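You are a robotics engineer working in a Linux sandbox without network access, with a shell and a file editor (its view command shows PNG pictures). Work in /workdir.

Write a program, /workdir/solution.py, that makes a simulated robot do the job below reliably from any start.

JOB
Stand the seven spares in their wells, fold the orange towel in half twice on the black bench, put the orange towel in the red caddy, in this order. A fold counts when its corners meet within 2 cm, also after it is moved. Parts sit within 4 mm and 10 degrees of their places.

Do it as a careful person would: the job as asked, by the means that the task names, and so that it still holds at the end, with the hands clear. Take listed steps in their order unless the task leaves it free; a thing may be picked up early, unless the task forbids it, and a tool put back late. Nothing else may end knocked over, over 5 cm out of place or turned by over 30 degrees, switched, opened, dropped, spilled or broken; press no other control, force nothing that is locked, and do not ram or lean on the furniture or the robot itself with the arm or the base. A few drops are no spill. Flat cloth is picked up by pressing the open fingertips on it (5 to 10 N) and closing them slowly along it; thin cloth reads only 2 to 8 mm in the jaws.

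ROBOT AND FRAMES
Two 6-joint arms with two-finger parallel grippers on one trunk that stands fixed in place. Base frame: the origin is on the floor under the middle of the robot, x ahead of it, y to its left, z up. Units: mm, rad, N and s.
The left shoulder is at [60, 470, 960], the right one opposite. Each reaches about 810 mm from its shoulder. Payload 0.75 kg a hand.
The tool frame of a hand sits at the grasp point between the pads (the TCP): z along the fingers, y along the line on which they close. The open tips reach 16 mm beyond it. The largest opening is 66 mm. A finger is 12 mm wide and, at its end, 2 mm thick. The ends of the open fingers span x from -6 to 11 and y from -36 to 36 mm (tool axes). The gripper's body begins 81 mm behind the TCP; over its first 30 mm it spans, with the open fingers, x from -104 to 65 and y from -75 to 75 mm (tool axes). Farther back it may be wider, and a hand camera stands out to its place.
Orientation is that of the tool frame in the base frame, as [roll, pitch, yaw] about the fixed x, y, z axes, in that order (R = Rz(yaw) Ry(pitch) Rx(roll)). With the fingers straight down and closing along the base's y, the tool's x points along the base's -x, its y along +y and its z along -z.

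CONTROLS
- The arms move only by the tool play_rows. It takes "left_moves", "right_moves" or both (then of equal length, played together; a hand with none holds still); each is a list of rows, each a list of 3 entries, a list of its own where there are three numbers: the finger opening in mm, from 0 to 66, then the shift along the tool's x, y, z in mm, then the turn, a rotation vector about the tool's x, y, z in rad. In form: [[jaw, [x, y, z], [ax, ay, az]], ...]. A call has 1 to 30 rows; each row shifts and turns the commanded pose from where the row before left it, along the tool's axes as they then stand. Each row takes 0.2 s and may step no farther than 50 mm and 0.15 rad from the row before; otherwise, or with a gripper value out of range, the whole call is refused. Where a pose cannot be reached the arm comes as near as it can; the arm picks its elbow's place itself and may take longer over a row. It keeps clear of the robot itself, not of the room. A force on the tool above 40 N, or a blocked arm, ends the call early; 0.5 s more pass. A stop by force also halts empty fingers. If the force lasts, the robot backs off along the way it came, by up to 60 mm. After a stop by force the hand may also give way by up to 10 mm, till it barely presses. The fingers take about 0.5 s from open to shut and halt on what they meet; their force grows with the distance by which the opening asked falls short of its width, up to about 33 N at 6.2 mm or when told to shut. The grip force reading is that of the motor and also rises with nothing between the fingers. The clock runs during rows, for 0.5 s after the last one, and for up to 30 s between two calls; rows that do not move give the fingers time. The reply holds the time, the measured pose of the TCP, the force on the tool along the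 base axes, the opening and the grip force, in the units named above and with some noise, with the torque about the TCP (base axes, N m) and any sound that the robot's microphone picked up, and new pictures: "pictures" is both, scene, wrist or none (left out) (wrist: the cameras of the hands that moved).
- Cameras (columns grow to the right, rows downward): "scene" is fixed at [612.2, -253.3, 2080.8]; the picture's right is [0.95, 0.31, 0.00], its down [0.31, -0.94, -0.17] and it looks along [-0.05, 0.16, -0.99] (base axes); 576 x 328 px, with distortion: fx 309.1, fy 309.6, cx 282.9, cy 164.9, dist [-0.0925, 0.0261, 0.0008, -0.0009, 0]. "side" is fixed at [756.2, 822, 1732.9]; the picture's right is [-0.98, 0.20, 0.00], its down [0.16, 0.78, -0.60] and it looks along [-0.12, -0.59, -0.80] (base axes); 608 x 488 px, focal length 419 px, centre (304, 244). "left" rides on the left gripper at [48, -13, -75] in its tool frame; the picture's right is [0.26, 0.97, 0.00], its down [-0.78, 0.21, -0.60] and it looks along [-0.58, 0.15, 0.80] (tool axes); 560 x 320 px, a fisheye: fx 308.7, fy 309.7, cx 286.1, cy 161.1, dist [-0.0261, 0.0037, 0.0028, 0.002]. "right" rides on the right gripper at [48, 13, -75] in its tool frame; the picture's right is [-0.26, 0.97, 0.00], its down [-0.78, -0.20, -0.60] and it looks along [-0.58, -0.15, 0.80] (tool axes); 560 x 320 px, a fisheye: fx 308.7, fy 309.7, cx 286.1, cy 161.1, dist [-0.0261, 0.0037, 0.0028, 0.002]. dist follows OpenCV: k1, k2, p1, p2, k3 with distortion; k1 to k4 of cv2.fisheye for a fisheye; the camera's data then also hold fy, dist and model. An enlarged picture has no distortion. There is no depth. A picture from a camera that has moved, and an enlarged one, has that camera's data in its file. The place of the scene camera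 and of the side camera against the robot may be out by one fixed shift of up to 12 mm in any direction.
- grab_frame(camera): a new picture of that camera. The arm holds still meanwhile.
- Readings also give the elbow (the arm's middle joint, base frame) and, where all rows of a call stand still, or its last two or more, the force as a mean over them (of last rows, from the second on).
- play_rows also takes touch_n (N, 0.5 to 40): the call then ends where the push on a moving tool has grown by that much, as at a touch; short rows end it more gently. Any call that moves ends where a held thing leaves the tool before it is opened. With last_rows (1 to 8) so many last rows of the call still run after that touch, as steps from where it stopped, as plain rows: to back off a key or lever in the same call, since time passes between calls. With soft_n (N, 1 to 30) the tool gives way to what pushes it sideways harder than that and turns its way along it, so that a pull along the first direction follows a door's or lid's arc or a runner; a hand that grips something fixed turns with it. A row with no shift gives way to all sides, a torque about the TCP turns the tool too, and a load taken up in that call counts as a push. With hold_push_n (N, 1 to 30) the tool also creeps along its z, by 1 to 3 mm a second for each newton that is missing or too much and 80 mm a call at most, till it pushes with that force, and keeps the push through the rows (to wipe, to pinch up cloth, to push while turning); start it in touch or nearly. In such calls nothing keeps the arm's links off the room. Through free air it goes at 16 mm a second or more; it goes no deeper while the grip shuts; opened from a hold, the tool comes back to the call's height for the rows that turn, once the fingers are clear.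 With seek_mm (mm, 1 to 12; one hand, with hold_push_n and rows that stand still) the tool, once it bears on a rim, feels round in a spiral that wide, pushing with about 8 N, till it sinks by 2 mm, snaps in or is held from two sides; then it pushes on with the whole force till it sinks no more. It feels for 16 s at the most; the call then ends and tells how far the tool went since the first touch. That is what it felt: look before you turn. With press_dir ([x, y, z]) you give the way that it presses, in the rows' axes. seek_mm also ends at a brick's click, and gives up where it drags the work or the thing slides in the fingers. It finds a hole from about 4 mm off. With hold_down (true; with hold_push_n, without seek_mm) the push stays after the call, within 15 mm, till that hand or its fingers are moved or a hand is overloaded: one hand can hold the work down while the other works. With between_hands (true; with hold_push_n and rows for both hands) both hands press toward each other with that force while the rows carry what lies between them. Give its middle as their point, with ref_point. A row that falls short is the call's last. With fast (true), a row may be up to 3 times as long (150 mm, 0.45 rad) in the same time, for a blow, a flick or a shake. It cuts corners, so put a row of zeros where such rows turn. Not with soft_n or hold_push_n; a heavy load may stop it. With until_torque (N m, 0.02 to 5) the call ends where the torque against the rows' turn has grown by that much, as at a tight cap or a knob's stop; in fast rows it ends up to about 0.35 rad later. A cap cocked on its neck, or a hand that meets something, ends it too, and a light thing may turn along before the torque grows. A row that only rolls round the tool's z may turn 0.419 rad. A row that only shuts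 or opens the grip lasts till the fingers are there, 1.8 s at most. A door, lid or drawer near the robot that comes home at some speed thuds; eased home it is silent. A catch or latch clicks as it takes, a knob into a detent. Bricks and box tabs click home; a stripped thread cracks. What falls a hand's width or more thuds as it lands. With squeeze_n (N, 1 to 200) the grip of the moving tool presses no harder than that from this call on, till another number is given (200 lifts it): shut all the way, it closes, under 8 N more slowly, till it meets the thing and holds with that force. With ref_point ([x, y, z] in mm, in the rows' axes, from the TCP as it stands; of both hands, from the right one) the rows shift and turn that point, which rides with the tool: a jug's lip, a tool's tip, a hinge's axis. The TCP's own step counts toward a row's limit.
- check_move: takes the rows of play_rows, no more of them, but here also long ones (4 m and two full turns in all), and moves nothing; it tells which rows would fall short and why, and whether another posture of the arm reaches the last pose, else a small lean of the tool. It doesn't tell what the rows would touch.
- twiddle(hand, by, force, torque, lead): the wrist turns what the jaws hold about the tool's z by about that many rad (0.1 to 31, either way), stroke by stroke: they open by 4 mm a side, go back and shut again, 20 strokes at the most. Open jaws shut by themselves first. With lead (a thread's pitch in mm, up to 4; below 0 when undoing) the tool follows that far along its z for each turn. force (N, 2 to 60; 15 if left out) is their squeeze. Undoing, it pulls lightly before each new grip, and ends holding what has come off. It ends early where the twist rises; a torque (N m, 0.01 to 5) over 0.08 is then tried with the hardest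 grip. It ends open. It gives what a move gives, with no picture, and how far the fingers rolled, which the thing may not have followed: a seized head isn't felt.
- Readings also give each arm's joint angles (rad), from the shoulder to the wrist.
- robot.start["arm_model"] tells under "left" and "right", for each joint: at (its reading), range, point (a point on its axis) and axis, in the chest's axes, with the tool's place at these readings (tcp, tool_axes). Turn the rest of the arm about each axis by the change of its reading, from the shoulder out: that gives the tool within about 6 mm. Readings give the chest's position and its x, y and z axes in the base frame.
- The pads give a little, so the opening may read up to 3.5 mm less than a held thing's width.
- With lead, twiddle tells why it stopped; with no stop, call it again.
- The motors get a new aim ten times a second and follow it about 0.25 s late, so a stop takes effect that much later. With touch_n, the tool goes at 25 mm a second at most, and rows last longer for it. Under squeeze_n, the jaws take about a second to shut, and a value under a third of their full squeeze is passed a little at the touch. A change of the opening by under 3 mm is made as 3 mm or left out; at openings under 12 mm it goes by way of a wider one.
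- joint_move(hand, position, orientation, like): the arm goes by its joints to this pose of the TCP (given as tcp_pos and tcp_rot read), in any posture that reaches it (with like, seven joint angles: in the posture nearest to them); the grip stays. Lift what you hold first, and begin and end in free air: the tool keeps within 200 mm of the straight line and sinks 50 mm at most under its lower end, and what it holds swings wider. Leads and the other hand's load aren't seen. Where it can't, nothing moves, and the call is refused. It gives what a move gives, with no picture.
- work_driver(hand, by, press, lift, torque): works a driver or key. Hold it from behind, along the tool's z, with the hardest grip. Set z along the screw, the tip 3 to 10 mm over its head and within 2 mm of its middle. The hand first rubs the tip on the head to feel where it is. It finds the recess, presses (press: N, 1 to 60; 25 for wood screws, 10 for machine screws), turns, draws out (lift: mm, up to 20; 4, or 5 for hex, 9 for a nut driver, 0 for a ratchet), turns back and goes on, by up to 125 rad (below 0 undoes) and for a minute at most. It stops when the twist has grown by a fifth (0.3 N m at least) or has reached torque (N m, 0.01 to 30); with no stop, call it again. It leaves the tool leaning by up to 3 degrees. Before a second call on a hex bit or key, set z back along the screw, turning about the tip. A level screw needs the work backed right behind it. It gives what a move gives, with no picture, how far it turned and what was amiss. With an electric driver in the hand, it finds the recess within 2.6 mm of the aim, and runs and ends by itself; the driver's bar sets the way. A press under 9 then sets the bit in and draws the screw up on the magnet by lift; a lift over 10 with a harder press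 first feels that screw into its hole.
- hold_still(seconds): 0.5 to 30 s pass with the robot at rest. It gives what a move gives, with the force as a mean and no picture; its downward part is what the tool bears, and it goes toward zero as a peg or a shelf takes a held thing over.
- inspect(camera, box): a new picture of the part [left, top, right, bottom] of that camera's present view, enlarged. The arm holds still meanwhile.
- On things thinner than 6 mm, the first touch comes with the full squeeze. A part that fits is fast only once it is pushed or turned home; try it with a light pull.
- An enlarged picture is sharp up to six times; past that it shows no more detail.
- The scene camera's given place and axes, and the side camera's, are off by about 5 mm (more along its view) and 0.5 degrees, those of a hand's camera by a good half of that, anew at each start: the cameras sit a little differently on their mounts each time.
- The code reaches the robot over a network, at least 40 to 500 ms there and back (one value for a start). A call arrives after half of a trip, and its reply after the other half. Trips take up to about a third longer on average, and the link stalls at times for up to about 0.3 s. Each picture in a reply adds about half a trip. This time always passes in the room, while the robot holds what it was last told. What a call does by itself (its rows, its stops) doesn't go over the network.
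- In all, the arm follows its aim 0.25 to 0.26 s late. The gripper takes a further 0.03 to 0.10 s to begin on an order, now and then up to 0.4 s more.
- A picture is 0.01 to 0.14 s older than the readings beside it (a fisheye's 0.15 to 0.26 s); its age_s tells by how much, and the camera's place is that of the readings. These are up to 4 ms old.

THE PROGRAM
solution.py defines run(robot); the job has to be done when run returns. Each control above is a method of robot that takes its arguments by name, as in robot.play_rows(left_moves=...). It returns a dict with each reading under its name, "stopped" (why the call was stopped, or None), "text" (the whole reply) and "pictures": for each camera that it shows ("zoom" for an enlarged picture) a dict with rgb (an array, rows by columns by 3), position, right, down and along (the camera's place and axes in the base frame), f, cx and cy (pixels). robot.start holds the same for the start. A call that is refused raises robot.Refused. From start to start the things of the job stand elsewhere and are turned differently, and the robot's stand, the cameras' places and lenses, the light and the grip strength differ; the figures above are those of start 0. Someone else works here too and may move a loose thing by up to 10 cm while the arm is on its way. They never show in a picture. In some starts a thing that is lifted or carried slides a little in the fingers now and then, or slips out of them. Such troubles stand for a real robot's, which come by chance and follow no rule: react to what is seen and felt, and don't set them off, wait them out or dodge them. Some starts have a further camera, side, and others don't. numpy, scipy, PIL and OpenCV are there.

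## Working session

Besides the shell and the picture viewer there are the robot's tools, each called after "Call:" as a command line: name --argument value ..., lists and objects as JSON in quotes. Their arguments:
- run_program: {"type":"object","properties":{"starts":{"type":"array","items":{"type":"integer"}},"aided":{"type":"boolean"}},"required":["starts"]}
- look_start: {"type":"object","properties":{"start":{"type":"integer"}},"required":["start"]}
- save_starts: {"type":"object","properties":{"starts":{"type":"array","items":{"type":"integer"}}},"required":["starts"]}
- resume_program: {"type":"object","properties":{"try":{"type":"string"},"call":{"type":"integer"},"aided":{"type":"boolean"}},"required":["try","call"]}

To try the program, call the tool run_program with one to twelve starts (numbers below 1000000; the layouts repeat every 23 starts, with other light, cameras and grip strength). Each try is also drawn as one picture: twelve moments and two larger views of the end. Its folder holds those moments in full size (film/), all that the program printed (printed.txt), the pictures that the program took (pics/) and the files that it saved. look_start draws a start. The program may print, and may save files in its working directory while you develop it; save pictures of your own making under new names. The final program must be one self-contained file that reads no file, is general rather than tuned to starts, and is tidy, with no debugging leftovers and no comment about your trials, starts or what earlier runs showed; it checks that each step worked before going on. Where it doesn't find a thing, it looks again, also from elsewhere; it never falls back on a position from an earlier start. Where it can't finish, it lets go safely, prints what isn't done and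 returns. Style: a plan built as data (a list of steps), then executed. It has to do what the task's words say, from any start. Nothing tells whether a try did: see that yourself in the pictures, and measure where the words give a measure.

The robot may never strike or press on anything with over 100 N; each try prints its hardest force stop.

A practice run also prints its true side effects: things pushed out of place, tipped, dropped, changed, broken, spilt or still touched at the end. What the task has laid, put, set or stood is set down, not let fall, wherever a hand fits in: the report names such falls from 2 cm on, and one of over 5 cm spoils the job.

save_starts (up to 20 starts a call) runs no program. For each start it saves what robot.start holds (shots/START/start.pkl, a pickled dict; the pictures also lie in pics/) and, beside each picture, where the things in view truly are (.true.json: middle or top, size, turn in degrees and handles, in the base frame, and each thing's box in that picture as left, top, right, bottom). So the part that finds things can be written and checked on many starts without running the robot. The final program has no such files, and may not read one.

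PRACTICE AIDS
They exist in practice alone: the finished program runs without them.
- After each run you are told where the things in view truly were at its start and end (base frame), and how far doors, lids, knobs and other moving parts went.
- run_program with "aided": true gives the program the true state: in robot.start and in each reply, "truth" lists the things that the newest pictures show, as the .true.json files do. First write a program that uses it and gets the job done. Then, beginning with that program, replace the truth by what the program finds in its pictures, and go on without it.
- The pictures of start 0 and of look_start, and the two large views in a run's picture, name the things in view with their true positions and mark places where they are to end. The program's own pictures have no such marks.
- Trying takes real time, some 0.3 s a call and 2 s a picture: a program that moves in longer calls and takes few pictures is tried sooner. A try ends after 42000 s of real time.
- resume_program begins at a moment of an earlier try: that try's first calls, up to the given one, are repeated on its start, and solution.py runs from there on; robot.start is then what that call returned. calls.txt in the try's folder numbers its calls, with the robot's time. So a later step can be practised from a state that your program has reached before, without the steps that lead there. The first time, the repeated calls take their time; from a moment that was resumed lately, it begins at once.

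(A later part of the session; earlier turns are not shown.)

View /workdir/runs/125_start319/film.png

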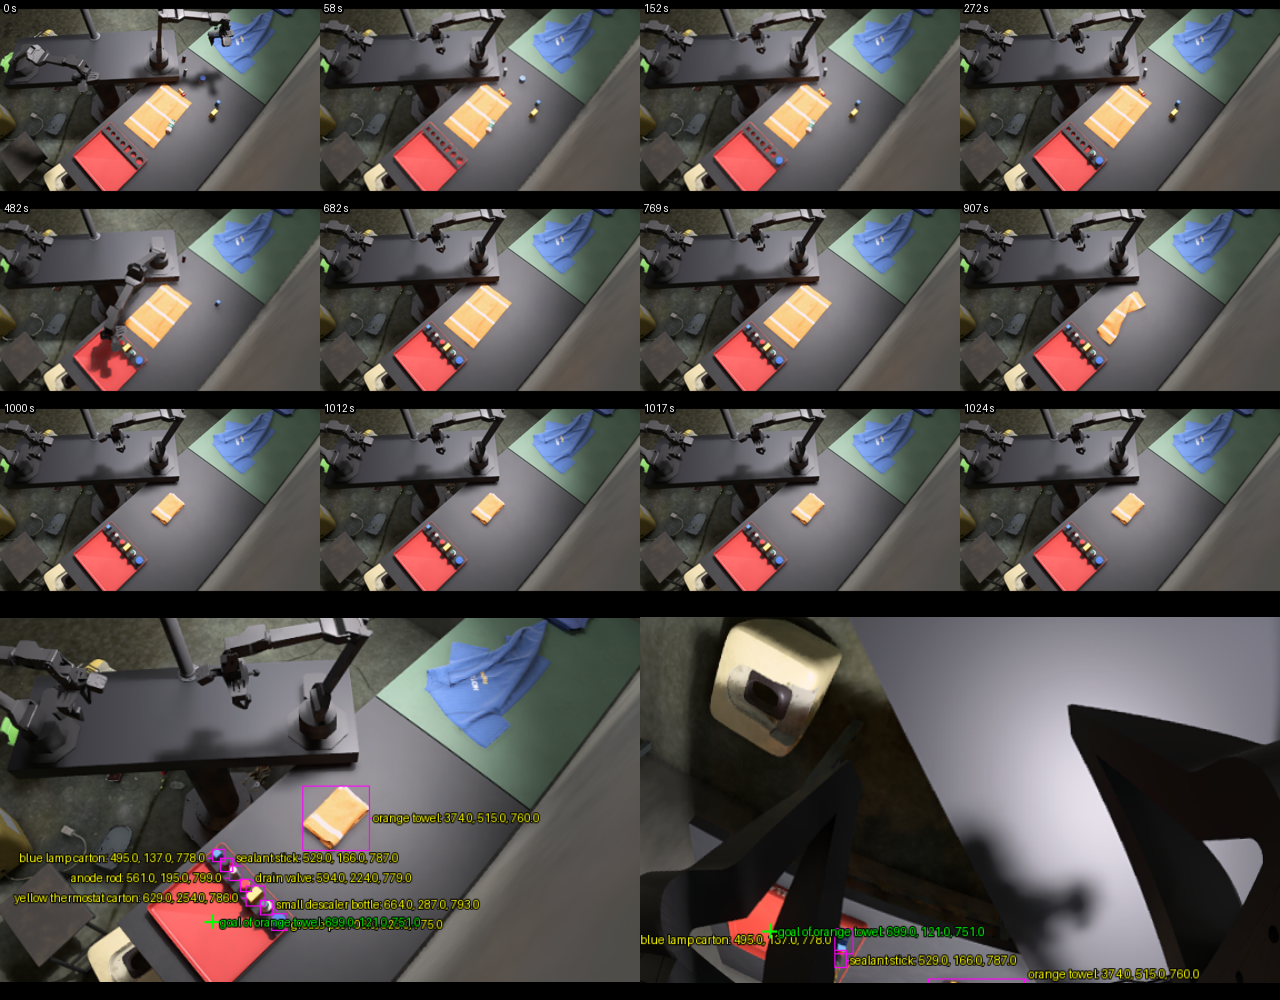

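View /workdir/runs/125_start320/film.png

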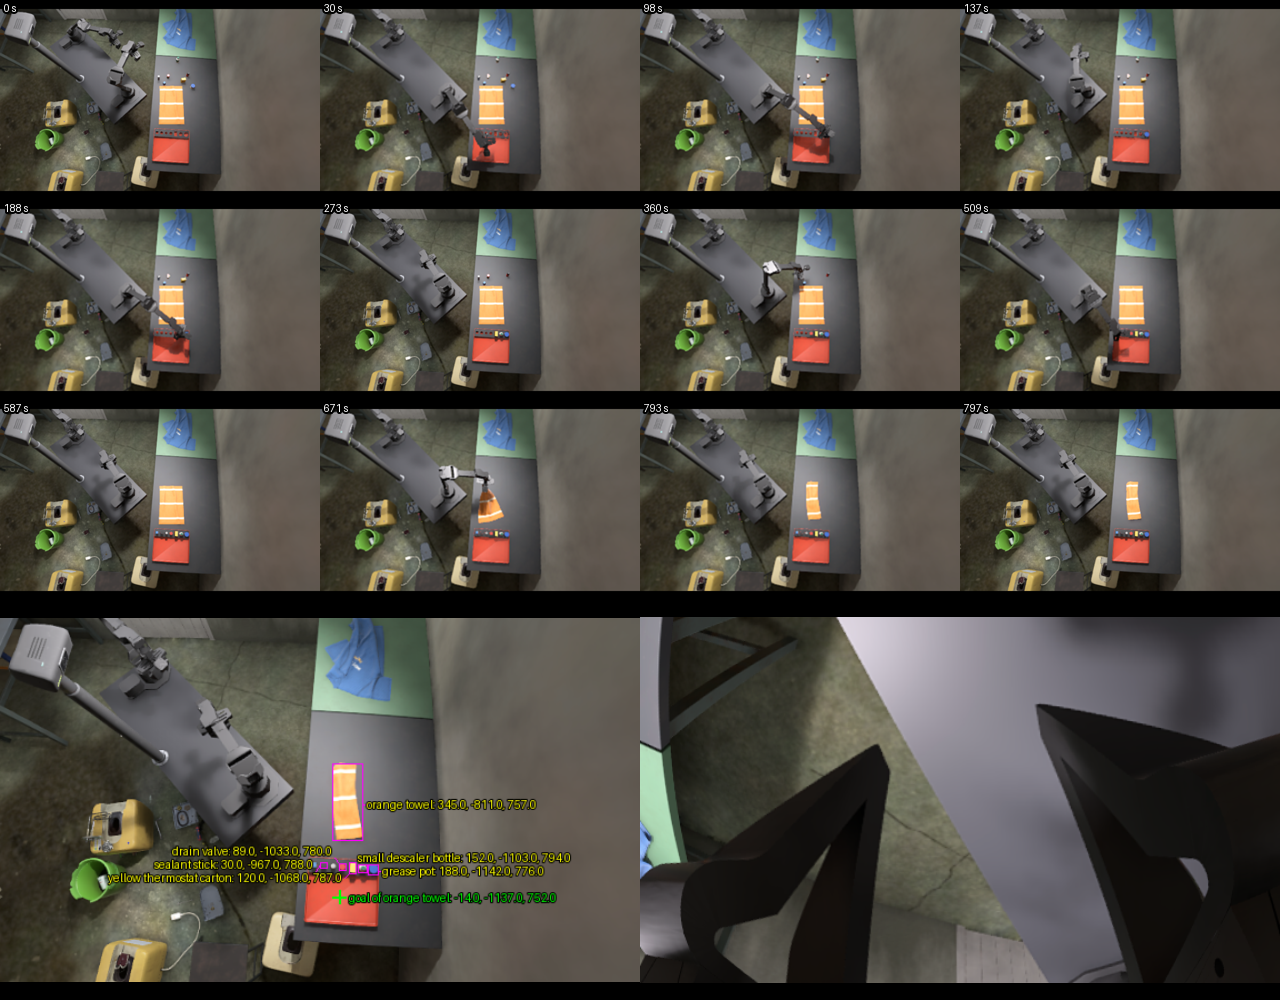

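View /workdir/runs/125_start322/film.png

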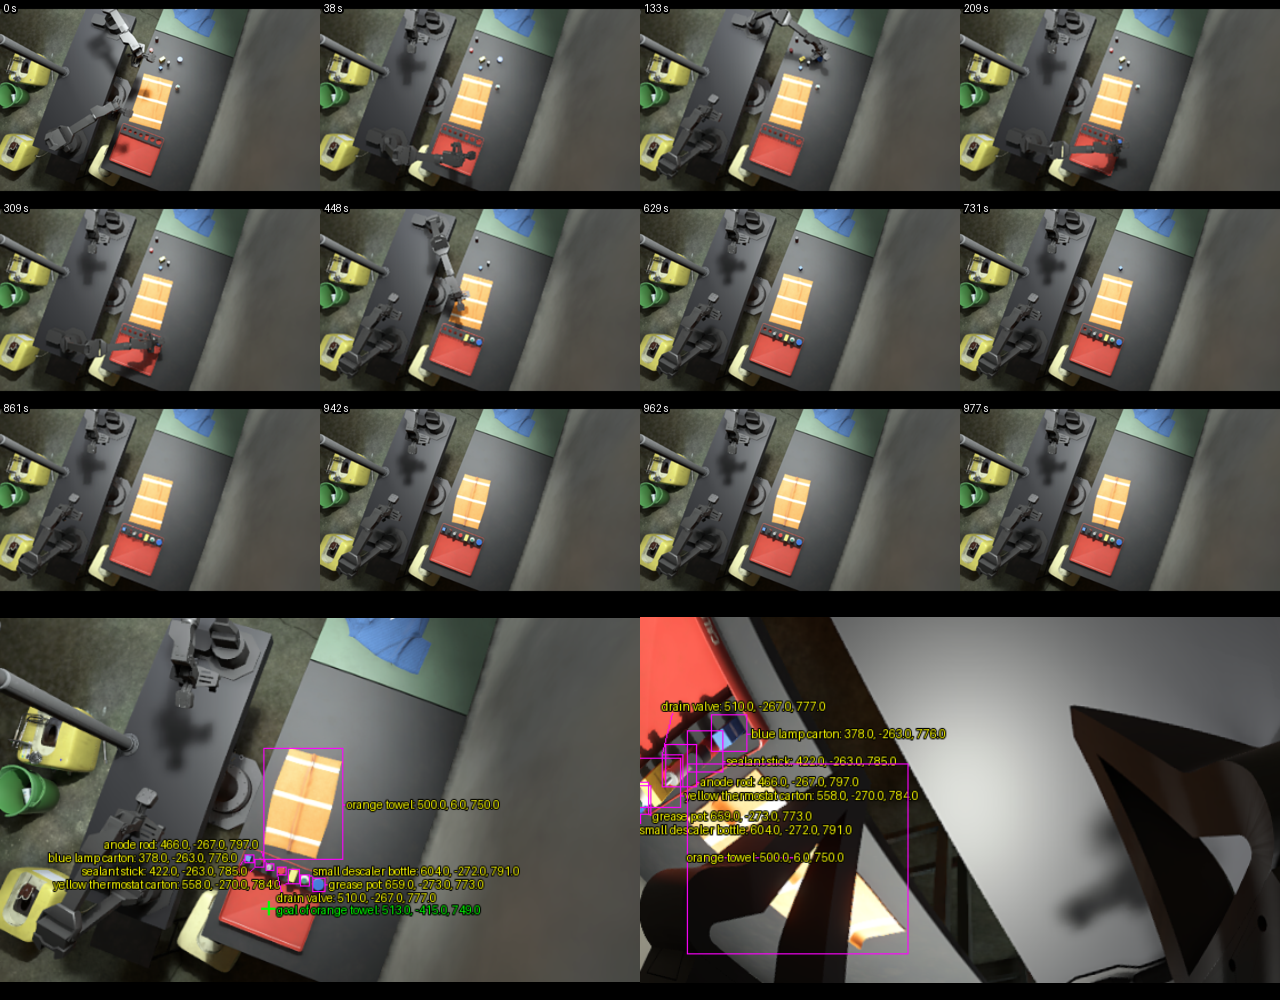

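```bash
cd /workdir && cat src/50_kinematics.py src/70_rig.py
```

```text
# ---------------------------------------------------------------- arm kinematics

class Linkage:
    """The geometry of one arm: waist, shoulder, elbow and a three-axis wrist."""

    def __init__(self, model, chest):
        joints = [i for i, (low, high) in enumerate(model["range"]) if high > low]
        undo, points, axes = Pose(chest), [], []
        for i in joints:
            point, axis = np.array(model["point"][i]), unit(model["axis"][i])
            points.append(undo(point))
            axes.append(np.round(undo.R @ axis))
            back = turn(-axis * model["at"][i])
            undo = undo * Pose(point - back @ point, back)
        self.points = np.array(points)
        self.signs, self.axes = np.sum(axes, axis=1), np.abs(axes)
        self.limits = np.sort(np.array(model["range"])[joints] * self.signs[:, None])
        self.tcp = undo(model["tcp"])
        self.shoulder = self.points[1]
        self.upper = self.points[2] - self.points[1]
        self.fore = length(self.points[4] - self.points[2])
        self.hand = length(self.tcp - self.points[4])
        self.span = length(self.upper) + self.fore

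    def chain(self, q):
        """The tool's pose, and each joint's place and axis, at these joint angles."""
        pose, points, axes = Pose(), [], []
        for point, axis, angle in zip(self.points, self.axes, q):
            points.append(pose(point))
            axes.append(pose.R @ axis)
            R = turn(axis * angle)
            pose = pose * Pose(point - R @ point, R)
        return pose * Pose(self.tcp), np.array(points), np.array(axes)

    def forward(self, q):
        return self.chain(q)[0]

    def jacobian(self, q, point=None):
        pose, points, axes = self.chain(q)
        return np.vstack([np.cross(axes, (pose.p if point is None else point) - points).T, axes.T])

    def inverse(self, pose):
        """Joint angles for a tool pose, with the elbow up and the wrist bent downward."""
        wrist = pose.p - self.hand * pose.R[:, 2] - self.shoulder
        upper, slant = length(self.upper), math.atan2(self.upper[0], self.upper[2])
        far = float(np.clip(length(wrist), 60.0, self.span - 2))
        bend = math.acos((far ** 2 - upper ** 2 - self.fore ** 2) / (2 * upper * self.fore))
        lift = math.atan2(self.fore * math.sin(bend), upper + self.fore * math.cos(bend))
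        waist, elbow = heading(wrist), bend + slant
        shoulder = math.atan2(length(wrist[:2]), wrist[2]) - lift - slant
        W = (about_z(waist) @ turn([0, shoulder + elbow, 0])).T @ pose.R
        return np.array([waist, shoulder, elbow, math.atan2(W[1, 2], W[0, 2]),
                         math.acos(np.clip(W[2, 2], -1, 1)), math.atan2(W[2, 1], -W[2, 0])])

    def ease(self, pose):
        """How far the pose is from the limits of the arm, in rad; negative where it can't be held well."""
        q = self.inverse(pose)
        stretch = (self.span - 8 - length(pose.p - self.hand * pose.R[:, 2] - self.shoulder)) / 100
        return float(min(np.min(q - self.limits[:, 0]) - 0.12, np.min(self.limits[:, 1] - q) - 0.12,
                         q[4] - 0.2, 1.9 - abs(q[3]), stretch))


# ---------------------------------------------------------------- moving and looking

HANDS = ("left", "right")
OPEN = 66.0
FINGERS_DOWN = np.diag([-1.0, 1.0, -1.0])


class Unfinished(Exception):
    """A step can't be completed."""


class Mishap(Exception):
    """A move went otherwise than planned; the step may be tried again after a new look."""


def hand_axes(facing, lean=(0.0, 0.0, 0.0)):
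    """Fingers down with the camera looking along the heading facing, then leaned so that the tips swing along lean."""
    return turn(np.cross(lean, UP)) @ about_z(facing) @ FINGERS_DOWN


class Arm:
    """One arm's state. Poses are true ones, save aim, which is the pose last commanded."""

    def __init__(self, name, link, survey):
        self.name, self.link, self.survey = name, link, survey
        self.jaw, self.aim, self.trim = OPEN, None, np.zeros(6)
        self.least_width = None  # the opening under which what it holds is lost
        self.sag = np.array([0.011, 0.055, 0.009])
        self.doubt = np.diag([0, 0, 0, 0, 0, 0, 0.003, 0.015, 0.002]) ** 2

    def read(self, reply):
        self.read_pose = Pose(reply[self.name + "_tcp_pos"],
                              Rotation.from_euler("xyz", reply[self.name + "_tcp_rot"]).as_matrix())
        self.q = self.link.inverse(self.read_pose)
        self.width = reply[self.name + "_width"]
        self.force = np.array(reply.get(self.name + "_mean force", reply[self.name + "_contact_force"]))

    @property
    def offsets(self):
        return self.survey["joints", self.name]

    @property
    def pose(self):
        return self.link.forward(self.q + self.offsets).shifted(self.survey["base", self.name])

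    def joints_for(self, pose):
        """What the joints read when the tool truly stands at this pose."""
        return self.link.inverse(pose.shifted(-self.survey["base", self.name])) - self.offsets

    def loads(self, q):
        """How far each of the sag's terms lets the joints hang below their command."""
        loads = np.zeros((6, 3))
        loads[1, :2] = 1.0, length((self.link.chain(q)[1][4] - self.link.shoulder)[:2]) / 1000 - 0.4
        loads[2, 2] = math.sin(q[1] + q[2])
        return loads

    def stiction(self, q):
        """By how much each joint trails its command, in rad; the shoulder's friction grows with its load."""
        return np.array([4, max(11 + 30 * self.loads(q)[1, 1], 6), 5, 1.5, 1.5, 3.5]) / 1000

    def droop(self, q):
        return self.loads(q) @ self.sag

    def command(self, pose):
        q = self.joints_for(pose)
        return q - self.droop(q)

    @property
    def goal(self):
        """The true pose that the present command asks for."""
        q = self.link.inverse(self.aim) - self.trim
        return self.link.forward(q + self.droop(q) + self.offsets).shifted(self.survey["base", self.name])

    def row(self, q, jaw):
        """The row that takes the command to these joint angles and this opening; None keeps either as it is."""
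        step = np.zeros(6) if q is None else (self.aim.inverse() * self.link.forward(q)).minus(Pose())
        step /= max(1, length(step[:3]) / 49, length(step[3:]) / 0.145)
        self.aim = self.aim * Pose().nudged(step)
        if jaw is not None:
            self.jaw, self.least_width = float(np.clip(jaw, 0, OPEN)), None
        return [self.jaw, np.round(step[:3], 4).tolist(), np.round(step[3:], 6).tolist()]

    def forget_aim(self):
        """Guesses the command from the readings, after the robot has changed it by itself."""
        self.aim, self.trim = self.link.forward(self.q - self.droop(self.q)), np.zeros(6)
        self.doubt = block_diag(np.diag([12, 12, 12, 0.025, 0.025, 0.025]) ** 2, self.doubt[6:, 6:])

    def forget_depth(self, way):
        """Guesses from the readings how far the robot has moved the command along this way in order to press."""
        self.aim = self.aim.shifted(way * ((self.pose.p - self.goal.p) @ way))
        self.doubt[:3, :3] += np.outer(way, way) * 8 ** 2 + np.eye(3)

    def learn_aim(self):
        """With the hand at rest in free air, corrects the command and the sag by the readings."""
        q = self.link.inverse(self.aim) - self.trim
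        jacobian = self.link.jacobian(q)
        slope = np.column_stack([np.eye(6), jacobian @ self.loads(q)])
        noise = jacobian * (0.004 + 0.5 * (self.stiction(q) - np.abs(self.trim)))
        gain = self.doubt @ slope.T @ np.linalg.inv(slope @ self.doubt @ slope.T + noise @ noise.T)
        step = gain @ jacobian @ (self.q - q - self.droop(q))
        self.aim, self.sag = self.aim.nudged(step[:6]), self.sag + step[6:]
        self.doubt = self.doubt - gain @ slope @ self.doubt

    def bearing_down(self, force):
        """The options under which the hand keeps pushing straight down."""
        return {"hold_push_n": force, "press_dir": (-self.aim.R[2]).tolist()}

    def ease(self, *poses):
        return min(self.link.ease(pose) for pose in poses)

    def radius(self, points):
        return np.linalg.norm((np.asarray(points) - self.link.shoulder)[..., :2], axis=-1)

    def outward(self, point):
        return unit(at_height(np.asarray(point) - self.link.shoulder, 0))

    def polar(self, pose):
        """A pose as bearing, radius and height round the waist, with the hand's lean and spin against that bearing."""
        away = pose.p - self.link.shoulder
        R = about_z(-heading(away)) @ pose.R
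        axis = np.cross(-UP, R[:, 2])
        swing = unit(axis) * math.atan2(length(axis), -R[2, 2])
        return np.array([heading(away), length(away[:2]), pose.p[2], swing[0], swing[1],
                         heading(-(turn(-swing) @ R)[:, 0])])

    def from_polar(self, polar):
        bearing, radius, z, swing_x, swing_y, spin = polar
        return Pose(at_height(self.link.shoulder + radius * level(bearing), z),
                    about_z(bearing) @ turn([swing_x, swing_y, 0]) @ about_z(spin) @ FINGERS_DOWN)

    def line_to(self, *stops):
        poses = [self.goal, *stops]

        def path(s):
            leg = min(int(s * len(stops)), len(stops) - 1)
            return poses[leg].toward(poses[leg + 1], s * len(stops) - leg)
        return path

    def swing_to(self, *stops):
        polars = np.array([self.polar(pose) for pose in (self.goal, *stops)])
        return lambda s: self.from_polar([np.interp(s * len(stops), range(len(polars)), part) for part in polars.T])

    def raised(self, pose, by):
        """The pose lifted, and drawn in as far as the arm's reach asks."""
        pose = pose.shifted(UP * by)
        wrist = pose.p - self.link.hand * pose.R[:, 2] - self.link.shoulder
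        excess = length(wrist[:2]) - math.sqrt((self.link.span - 10) ** 2 - wrist[2] ** 2)
        return pose.shifted(-max(excess, 0) * unit(at_height(wrist, 0)))

    def rest_pose(self):
        """Folded over the robot's own stand, out of the overhead camera's way."""
        return self.from_polar([-math.copysign(1.45, self.link.shoulder[1]), 230, self.link.shoulder[2] + 70, 0, 0, 0])


class Rig:
    """The robot's controls, in calibrated terms."""

    def __init__(self, robot):
        self.robot, start = robot, robot.start
        links = {hand: Linkage(start["arm_model"][hand], start["chest position"]) for hand in HANDS}
        self.survey = Survey(links)
        self.arms = [Arm(hand, links[hand], self.survey) for hand in HANDS]
        self.lenses = {name: View(picture) for name, picture in start["pictures"].items()}
        self.read(start)
        for arm in self.arms:
            arm.forget_aim()
            arm.mount = arm.read_pose.inverse() * self.lenses[arm.name].pose

    def read(self, reply):
        self.reply = reply
        for arm in self.arms:
            arm.read(reply)

    def play(self, commands, jaws=None, **options):
        """Plays lists of joint commands, one list per arm, with a list of openings for all."""
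        first, count = 0, len(next(iter(commands.values())))
        jaws = [None] * count if jaws is None else jaws
        while first < count:
            part = slice(first, first + 30)
            moves = {arm.name + "_moves": list(map(arm.row, joints[part], jaws[part])) for arm, joints in commands.items()}
            self.read(self.robot.play_rows(**moves, **options))
            stopped = self.reply["stopped"]
            if "hold_push_n" not in options and any(length(arm.goal.p - arm.pose.p) > 50 for arm in commands):
                stopped = stopped or "the arm did not follow"
            if stopped:
                note("STOPPED", stopped[:90], [arm.width for arm in commands])
            for arm in commands:
                if stopped or "out of reach" in self.reply["text"]:
                    arm.forget_aim()
                elif "hold_push_n" in options:
                    arm.forget_depth(arm.aim.R @ options.get("press_dir", UP))
            for arm in commands:
                if arm.least_width and arm.width < arm.least_width:
                    arm.least_width = None
                    raise Mishap(f"the {arm.name} hand lost its hold")
            if stopped and "held thing" not in stopped:
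                raise Mishap(stopped)
            first += int(re.search(r"row (\d+)", stopped + " row 30")[1]) if stopped else 30

    def follow(self, paths, speed=200.0, rest=1, touching=False, **options):
        """Moves arms together along paths, each a function from 0..1 to true poses, easing in and out."""
        marks = np.linspace(0, 1, 41)
        cost = np.full(40, 1e-6)
        for path in paths.values():
            poses = [path(s) for s in marks]
            steps = np.array([b.minus(a) for a, b in zip(poses, poses[1:])])
            cost = np.maximum.reduce([cost, np.linalg.norm(steps[:, :3], axis=1) / (0.2 * speed),
                                      np.linalg.norm(steps[:, 3:], axis=1) / min(0.125, speed / 1000)])
        total = np.append(0, np.cumsum(cost))
        count = int(math.ceil(total[-1])) + 2
        pace = np.minimum(1, np.minimum(np.arange(count) + 1, count - np.arange(count)) / 3)
        stations = np.interp(np.cumsum(pace) / pace.sum() * total[-1], total, marks)
        commands = {}
        for arm, path in paths.items():
            before, commands[arm] = arm.command(path(0)), []
            for s in stations:
                q = arm.command(path(s))
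                slack = arm.stiction(q)
                arm.trim, before = np.clip(arm.trim + 300 * slack * (q - before), -slack, slack), q
                commands[arm].append(q + arm.trim)
            commands[arm] += commands[arm][-1:] * rest
        self.play(commands, **options)
        if not touching:
            for arm in paths:
                arm.learn_aim()

    def line(self, arm, pose, speed=120.0, **options):
        self.follow({arm: arm.line_to(pose)}, speed, **options)

    def lines(self, routes, speed=90.0, **options):
        self.follow({arm: arm.line_to(*poses) for arm, poses in routes.items()}, speed, **options)

    def swing(self, arm, pose, speed=210.0, **options):
        self.follow({arm: arm.swing_to(pose)}, speed, **options)

    def settle(self, goals, within=1.5, tries=4):
        """Corrects the commands till each arm stands at its goal."""
        for _ in range(tries):
            errors = {arm: goal.minus(arm.pose) for arm, goal in goals.items()}
            paths = {arm: arm.line_to(arm.goal.nudged(0.8 * error)) for arm, error in errors.items()
                     if length(error * [1, 1, 0.5, 40, 40, 40]) > within}
            if not paths:
                return
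            self.follow(paths, 60.0)

    def grip(self, arms, jaw, rows=3, **options):
        self.play({arm: [None] * rows for arm in arms}, [jaw] * rows, **options)

    def press(self, arm, force, rows):
        """Lets the hand creep straight down till it pushes with this force."""
        self.play({arm: [None] * rows}, **arm.bearing_down(force))

    def park(self, *arms):
        """Draws arms up and in, then round to their rest."""
        paths = {}
        for arm in arms:
            rest = arm.rest_pose()
            if length(arm.pose.p - rest.p) > 40:
                paths[arm] = arm.swing_to(arm.from_polar([arm.polar(arm.goal)[0], *arm.polar(rest)[1:]]), rest)
        if paths:
            self.follow(paths, 210.0, rest=0)

    def calibrated(self, view, arm):
        """Gives a picture its camera's true pose and, for a hand's camera, the fingers' shade."""
        view.source = (arm.name, arm.q, arm.mount) if arm else ("scene", None, self.lenses["scene"].pose)
        self.survey.refresh(view)
        if arm:
            view.hidden = finger_shade(view, arm.pose.inverse() * view.pose, arm.width, 2.5)
        return view

    def look(self, arm=None):
        """A new picture from an arm's camera, or from the overhead one."""
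        name = arm.name if arm else "scene"
        reply = self.robot.grab_frame(camera=name)
        return self.with_pose(View(reply["pictures"][name]), arm)

    def with_pose(self, view, arm):
        if arm:
            arm.q = arm.link.inverse(view.pose * arm.mount.inverse())
        return self.calibrated(view, arm)

    def enlarged(self, middle, half, arm=None):
        name = arm.name if arm else "scene"
        size = self.lenses[name].size
        middle = np.clip(middle, 0, size)
        box = np.concatenate([np.maximum(middle - half, 0), np.minimum(middle + half, size)])
        reply = self.robot.inspect(camera=name, box=[int(round(v)) for v in box])
        return self.with_pose(View(reply["pictures"]["zoom"]), arm)

    def lens(self, arm=None):
        """A camera's whole view from where it now stands, to reckon with; its picture is an old one."""
        return self.calibrated(copy.copy(self.lenses[arm.name if arm else "scene"]), arm)

    def zoom(self, points, arm=None, margin=15.0):
        """An enlarged picture that takes in these points."""
        wide = self.lens(arm)
        pixels = wide.pixels(np.atleast_2d(points))
        pad = margin * wide.focal[0] / length(np.mean(np.atleast_2d(points), axis=0) - wide.pose.p)
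        half = np.maximum(np.ptp(pixels, axis=0) / 2 + pad, wide.size / 12)
        return self.enlarged((pixels.min(axis=0) + pixels.max(axis=0)) / 2, half, arm)

    def overview(self, points):
        """A sharp overhead picture of these points, stitched from enlarged tiles."""
        wide = self.lens()
        pixels = np.clip(wide.pixels(points), 0, wide.size)
        half, rim = wide.size / [12, 8.6], 5
        counts = np.ceil((np.ptp(pixels, axis=0) + 1) / (2 * (half - rim)))
        low = (pixels.min(axis=0) + pixels.max(axis=0)) / 2 - counts * (half - rim)
        tiles = np.unique((pixels - low) // (2 * (half - rim)), axis=0)
        return stitched([self.enlarged(low + (2 * tile + 1) * (half - rim), half) for tile in tiles])
```

```bash
cd /workdir && cat src/80_scene.py src/38_cloth.py
```

```text
# ---------------------------------------------------------------- the workplace

class Workplace:
    """What is known of the bench and the things on it."""

    def __init__(self, robot):
        self.rig = Rig(robot)
        self.survey, self.arms = self.rig.survey, self.rig.arms
        self.stand = Outline.rectangle(Pose(), 2 * (self.arms[0].link.shoulder + STAND)[:2] + [0, 110])
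        self.caddy_key = self.top = self.towel = self.roughness = None
        self.spares, self.seated = {}, set()
        self.verified = set()  # the spares that were told from the others from close by
        self.misses, self.bad_spots = [], []
        self.hop = self.held = self.as_taken = None
        self.attempt, self.dice = 0, np.random.default_rng(0)
        self.pinch_trim = collections.Counter()  # how far beyond the towel's middle line each hand aims
        self.halved_ends = 0  # how many of the towel's ends a lone hand has halved
        self.hem = self.lower_end = None  # from the top layer's end to its stripe; where the lower layers end

    @property
    def bench(self):
        return self.survey.bench

    @property
    def caddy(self):
        return self.survey.landmark(self.caddy_key)

    @property
    def one_handed(self):
        return len(self.arms) == 1

    def dither(self, size):
        """Nothing at a step's first try, and something of about this size at later ones, so that they differ."""
        return self.dice.uniform(-size, size) * min(self.attempt, 3)


def caddy_corners(pose):
    return pose(np.column_stack([CORNER_SIGNS * CADDY_HALF, np.full(4, CADDY_RIM / 2)]))


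def find_caddy(work):
    """Finds the caddy, and by it the bench's height, from overhead."""
    rig = work.rig
    for _ in range(3):
        rig.park(*rig.arms)
        for rough in spot_caddy(rig.look())[:3]:
            view = rig.zoom(caddy_corners(rough), margin=30)
            ray = np.append(unit(rough.p - view.pose.p), np.zeros(3))
            fit = fit_caddy(view, rough, np.column_stack([loose(6, 6, 0, 0.01, 0.03), 40 * ray]))
            if fit.score > 0.45 - 0.02 * len(work.seated):
                work.caddy_key = work.survey.new_landmark(fit.pose)
                work.survey.add(work.caddy_key, fit)
                return
    raise Unfinished("the red caddy was not found")


def check_caddy(work):
    """Looks from overhead whether the caddy is still in its place, and finds it anew if not."""
    work.rig.park(*work.rig.arms)
    fit = Fit(work.rig.zoom(caddy_corners(work.caddy), margin=30), caddy_edges, work.caddy, loose(3, 3, spin=0.01))
    if fit.score < 0.25 or fit.strain > 1.5:
        note("caddy moved", fit.score, fit.strain)
        find_caddy(work)


def find_bench(work):
    """Finds the bench's top, which arms reach it, and the towel on it."""
    work.top = spot_bench(work.rig.look(), work.caddy, work.stand)
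    work.arms = [arm for arm in work.rig.arms if work.top.depth(arm.link.shoulder) > -600]
    find_towel(work)


def find_towel(work):
    """Finds the towel's outline from overhead, and how wrinkled it is where."""
    rig = work.rig
    for _ in range(3):
        rig.park(*rig.arms)
        work.top = Outline([at_height(corner, work.bench) for corner in work.top.corners])
        rough = spot_towel(rig.look(), work.top)
        if rough:
            view = rig.zoom(rough.corners, margin=60)
            work.towel = towel = spot_towel(view, work.top) or rough
            work.roughness = lambda points: roughness(view, towel, points)
            tag(what="towel", corners=towel.corners)
            note("towel", towel.corners[:, :2].ravel(), towel.length, towel.widths, towel.misfit)
            return view
    raise Unfinished("the orange towel was not found")


def sight_caddy(work, view):
    """Fits the caddy in a picture and, where that works, improves the calibration by it."""
    fit = fit_caddy(view, work.caddy, work.survey.freedom(view, work.caddy.p, work.caddy_key))
    good = fit.score > 0.45 and fit.share > 0.12 and fit.strain < 6
    note("caddy", view.source[0], fit.score, fit.share, fit.strain, good)
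    if good:
        work.survey.add(work.caddy_key, fit)
    return good


def aimed(arm, eye, target, roll=0.0):
    """The tool pose that puts the hand's camera at eye with the target showing between the fingertips."""
    sight = arm.mount.R @ unit([0.0, -0.2, 1.0])
    wanted = unit(target - eye)
    R = hand_axes(heading(wanted))
    axis = np.cross(R @ sight, wanted)
    R = turn(wanted * roll) @ turn(unit(axis) * math.asin(length(axis))) @ R
    return Pose(eye - R @ arm.mount.p, R)


def calibration_pose(work, arm, target, steepest):
    """The reachable view of a target that tells most about the arm, or else the one that looks down most steeply."""
    survey, bearing = work.survey, heading(target - arm.link.shoulder)
    best = (-np.inf, None)
    for swing, radius, height, roll in itertools.product(
            (-0.9, -0.45, 0, 0.45, 0.9), (220, 330, 440, 540), (230, 320, 410), (-0.7, 0, 0.7)):
        eye = at_height(arm.link.shoulder + radius * level(bearing + swing), work.bench + height)
        pose = aimed(arm, eye, target, roll)
        steepness = height / length(target - eye)
        if arm.ease(pose) < 0.1 or steepness < 0.38 or not in_free_air(work, arm, pose):
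            continue
        slope = survey.slope((arm.name, arm.link.inverse(pose), arm.mount), eye)[:, :survey.blocks["mount", "scene"].start]
        spread = slope @ survey.spread[:slope.shape[1], :slope.shape[1]] @ slope.T
        gain = np.linalg.slogdet(spread + survey.JITTER)[1] - length(target - eye) / 500
        best = max(best, (min(steepness, 0.85) - abs(roll) - abs(swing) if steepest else gain, pose), key=lambda b: b[0])
    return best[1]


def in_free_air(work, arm, pose):
    """Whether a hand at this pose is well clear of the bench's things, the robot's stand and the other arm's rest."""
    others = [other.rest_pose().p for other in work.rig.arms if other is not arm]
    over_stand = pose.p[0] < 260 and abs(pose.p[1]) < 700
    return (pose.p[2] > work.bench + (200 if over_stand else 145) and length((pose.p - others[0])[:2]) > 330
            and length((pose.p - arm.link.shoulder)[:2]) > 200)


def calibrate(work, arm, count=6):
    """Looks at the caddy from several sides to learn the arm's joint offsets and its camera's mount."""
    rig, views, good = work.rig, [], 0
    while good < count and len(views) < count + 4:
        target = work.caddy([0, 60 - 7 * len(views), RACK_TOP])
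        with contextlib.suppress(Mishap):
            rig.swing(arm, calibration_pose(work, arm, target, steepest=not views), rest=2)
        far = length(arm.pose.p - target) > 400
        views.append(rig.zoom(caddy_corners(work.caddy), arm, 40 if good else 90) if far else rig.look(arm))
        good += sight_caddy(work, views[-1])
    if sum(sight_caddy(work, work.survey.withdraw(view)) for view in views) < 4:
        raise Mishap(f"the {arm.name} hand's camera can't make out the caddy")


def calibrate_arms(work):
    check_caddy(work)
    for arm in sorted(work.arms, key=lambda arm: arm.radius(work.caddy.p)):
        calibrate(work, arm)
        work.rig.park(arm)


# ---------------------------------------------------------------- the bench and the towel in pictures

BENCH_SIZE = np.array([680.0, 1180.0])
CLOTH = 4.0  # what a layer adds to the height
WHITES = ((0.78, 0.9), (0.92, 0.97))  # the exposures from which on a pixel is white cloth: on a dull and on a shining bench


class Plan:
    """A level grid of points, to see a picture as if from straight above."""

    def __init__(self, frame, half, step):
        self.frame, self.step, self.low = frame, step, -np.array(half, float)
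        x, y = np.meshgrid(*[np.arange(-h, h + step / 2, step) for h in half])
        self.points = frame(np.dstack([x, y, 0 * x]))

    def of(self, view, image):
        pixels = view.pixels(self.points)
        return (sample(image, pixels).T * in_sight(view, pixels, 1).T).T

    def place(self, cells):
        cells = np.reshape(cells, (-1, 2))
        return self.frame(np.column_stack([cells * self.step + self.low, np.zeros(len(cells))]))

    def at(self, image, points):
        return sample(image, (self.frame.inverse()(points)[None, :, :2] - self.low) / self.step)[0]

    def disc(self, radius):
        size = 2 * int(radius / self.step) + 1
        return cv2.getStructuringElement(cv2.MORPH_ELLIPSE, (size, size))


class Outline:
    """Four corners, counterclockwise from the near right one; the long sides are the near and the far one."""

    def __init__(self, corners):
        self.corners = np.array(corners, float)
        self.middle = self.corners.mean(axis=0)
        a, b, c, d = self.corners
        self.along = unit(c + d - a - b)
        self.across = np.cross(self.along, UP)
        self.length = float((c + d - a - b) @ self.along / 2)
        self.widths = np.array([b - a, c - d]) @ self.across

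    @classmethod
    def rectangle(cls, frame, size):
        return cls(frame(np.column_stack([-CORNER_SIGNS * size / 2, np.zeros(4)])))

    @classmethod
    def around(cls, points, away):
        """The least rectangle round the points, with its near side opposite to the direction away."""
        middle, sides, angle = cv2.minAreaRect(points[:, :2].astype(np.float32))
        across = level(math.radians(angle + 90 * (sides[0] > sides[1])))
        frame = Pose(at_height(middle, points[0, 2]), about_z(heading(across * np.sign(across @ away))))
        return cls.rectangle(frame, sorted(sides))

    def sides(self):
        return zip(self.corners, np.roll(self.corners, -1, axis=0))

    def depth(self, points):
        """How far inside the points lie; negative outside."""
        inward = np.cross(UP, unit(np.roll(self.corners, -1, axis=0) - self.corners))
        return np.min(np.asarray(points) @ inward.T - np.sum(self.corners * inward, axis=1), axis=-1)


def largest_blob(mask):
    _, labels, stats, _ = cv2.connectedComponentsWithStats(mask.astype(np.uint8), connectivity=4)
    return labels == 1 + (np.argmax(stats[1:, cv2.CC_STAT_AREA]) if len(stats) > 1 else 0)


@per_view
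def exposure(view):
    """The picture's red and green, as parts of the most that it shows of each."""
    return view.rgb[..., :2] / np.maximum(np.percentile(view.rgb[::3, ::3, :2], 99.8, axis=(0, 1)), 210).astype(np.float32)


@per_view
def orangeness(view):
    """How much of each pixel is the towel's orange, which glare makes a pale yellow, from 0 to 1."""
    r, g, b = np.moveaxis(balanced(view) + 0.12, -1, 0)
    hue, glaring = (g - b) / np.maximum(r - b, 1e-3), exposure(view) > 0.92
    return (ramp((g - b) / g * (1 + 0.6 * glaring.all(axis=2)), 0.06, 0.2) * ramp(hue, 0.22, 0.34)
            * np.maximum(ramp(hue, 0.9, 0.75), glaring[..., 0]))


@per_view
def clothness(view, white=WHITES[0]):
    """How much of each pixel is the towel, be it orange, or white by a stripe or by glare."""
    return np.maximum(orangeness(view), ramp(exposure(view).min(axis=2), *white))


def spot_bench(view, caddy, stand):
    """The bench's top: the rectangle of its size, with the caddy on it, whose sides lie best on edges off the robot's stand."""
    light = np.log(view.rgb.astype(np.float32) + 20)
    plain = cv2.erode((redness(view.rgb) < 0.5).astype(np.float32), np.ones((3, 3)), borderValue=0)
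    best = (-np.inf, None)
    for angle in np.radians(np.arange(-20, 20.1, 0.5)):
        plan = Plan(caddy * Pose(R=about_z(angle)), BENCH_SIZE - CADDY_HALF, 5.0)
        picture, usable = plan.of(view, light), cv2.erode(plan.of(view, plain), np.ones((3, 3))) > 0.9
        steps = np.minimum(np.abs(np.gradient(picture, axis=(0, 1))).max(axis=3), 0.07) * usable * (stand.depth(plan.points) < 0)
        width, depth = (BENCH_SIZE / plan.step).astype(int)
        ends, sides = np.cumsum(steps[0] - steps[1], axis=1), np.cumsum(steps[1] - steps[0], axis=0)
        ends, sides = ends[:, width:] - ends[:, :-width], sides[depth:] - sides[:-depth]
        score = ends[depth:] + ends[:-depth] + ndimage.maximum_filter1d(sides, 13)[:, width:] + sides[:, :-width]
        corner = np.unravel_index(np.argmax(score), score.shape)[::-1]
        middle = plan.place(corner + BENCH_SIZE / 2 / plan.step)[0]
        best = max(best, (score.max(), Pose(middle, plan.frame.R)), key=lambda b: b[0])
    return Outline.rectangle(best[1], BENCH_SIZE)


def cloth_side(view, start, end, thickness, reach, whites=WHITES):
    """The towel's border near the line from start to end, with the cloth to its left: its two ends, or None."""
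    along, middle = unit(end - start), (start + end) / 2
    outward = np.cross(along, UP)
    height = thickness if (view.pose.p - middle) @ outward < 0 else min(thickness / 3, 5)
    plan = Plan(Pose(middle + UP * height, about_z(heading(outward))), (reach + 4, length(end - start) / 2), 0.5)
    sums = np.cumsum(cv2.blur(plan.of(view, 2 * clothness(view, whites[0]) - 1), (1, 5))[::4], axis=1)
    step = (2 * sums[:, 8:-8] - sums[:, :-16] - sums[:, 16:]) / 16
    clear = step.max(axis=1) >= np.clip(np.percentile(step.max(axis=1), 65), 0.53, 0.62)
    stations, offsets = np.linspace(0, 1, len(step))[clear], np.argmax(step, axis=1)[clear] * 0.5 - reach
    if clear.mean() < 0.25:
        return cloth_side(view, start, end, thickness, reach, whites[1:]) if whites[1:] else None
    line = np.array([0, np.median(offsets)])
    for width in (8, 4, 2, 2):
        line = np.polyfit(stations, offsets, 1, w=1 / (1 + ((offsets - np.polyval(line, stations)) / width) ** 2))
    return start + outward * line[1], end + outward * line.sum()


def crossing(first, second):
    (a, b), (c, d) = first, second
    return a + (b - a) * np.cross(c - a, d - c)[2] / np.cross(b - a, d - c)[2]


def spot_towel(view, bench):
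    """The outline of the towel, open or folded, in an overview; None if there is none."""
    plan = Plan(Pose(bench.middle + 5 * UP, about_z(heading(bench.across))), BENCH_SIZE / 2 + 60, 2.0)
    bright, on_bench = balanced(view)[..., 0] > 1.15, bench.depth(plan.points) > -20
    orange, cloth = (cv2.medianBlur((plan.of(view, image * bright) * on_bench > 0.5).astype(np.uint8), 5)
                     for image in (orangeness(view), clothness(view)))
    solid = cv2.morphologyEx(cloth & cv2.dilate(orange, plan.disc(24)), cv2.MORPH_CLOSE, plan.disc(16))
    body = largest_blob(cv2.morphologyEx(solid, cv2.MORPH_OPEN, plan.disc(40)))
    if not body.any() or not solid[body].all():
        return None
    rough = Outline.around(plan.place(np.argwhere(body)[:, ::-1]) - 5 * UP, bench.across + 0.3 * bench.along)
    outline = rough
    for reach in (45, 12):
        sides = [(a + 10 * unit(b - a), b - 10 * unit(b - a)) for a, b in outline.sides()]
        sides = [cloth_side(view, *side, 4e5 / (rough.length * rough.widths[0]), reach) or side for side in sides]
        outline = Outline([crossing(sides[i - 1], sides[i]) for i in range(4)])
    inside, cloth = outline.depth(plan.points) * view.holds(view.pixels(plan.points), 4), largest_blob(solid & cloth | body)
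    outline.misfit = float(np.sum(cloth & (inside < -6)) + np.sum(~cloth & (inside > 6))) * plan.step ** 2
    outline.spots = plan.points[cloth] - 5 * UP
    return outline


def border_and_stripe(view, corner, inward, aside, thickness):
    """How far inward from a corner of the outline the cloth begins, and how far the top layer's first stripe lies."""
    depths = np.arange(-30, 120, 0.5)
    grid = corner + depths[:, None] * inward + np.arange(14, 38, 2)[:, None, None] * aside
    orange = np.median(sample(orangeness(view), view.pixels(grid + UP * 0.6 * thickness)), axis=0)
    pale = np.median(sample(view.rgb[..., 2], view.pixels(grid + UP * 1.2 * thickness)), axis=0)
    border = depths[np.argmin(np.cumsum(orange - 0.5)[depths < 30])]
    band = -ndimage.gaussian_filter1d(pale, 18, order=2) * (np.abs(depths - border - 65) < 35)
    return float(border), float(depths[np.argmax(band)])


def roughness(view, towel, points):
    """How much the shading tells of wrinkles round these points of the open towel."""
    plan = Plan(Pose(towel.middle + 4 * UP, about_z(heading(towel.across))), (150, 225), 2.0)
    plain = cv2.erode((plan.of(view, orangeness(view)) > 0.9).astype(np.float32), plan.disc(6))
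    light = plan.of(view, np.log(view.rgb[..., :2].mean(axis=2, dtype=np.float32) + 10))
    fine, broad = (cv2.GaussianBlur(light * plain, (0, 0), blur) / (cv2.GaussianBlur(plain, (0, 0), blur) + 1e-6)
                   for blur in (2, 7))
    shade = cv2.GaussianBlur(np.abs(fine - broad) * plain, (0, 0), 3)
    return plan.at(cv2.GaussianBlur(cv2.dilate(shade, plan.disc(24)), (0, 0), 4), points) / np.percentile(shade, 99.5)
```

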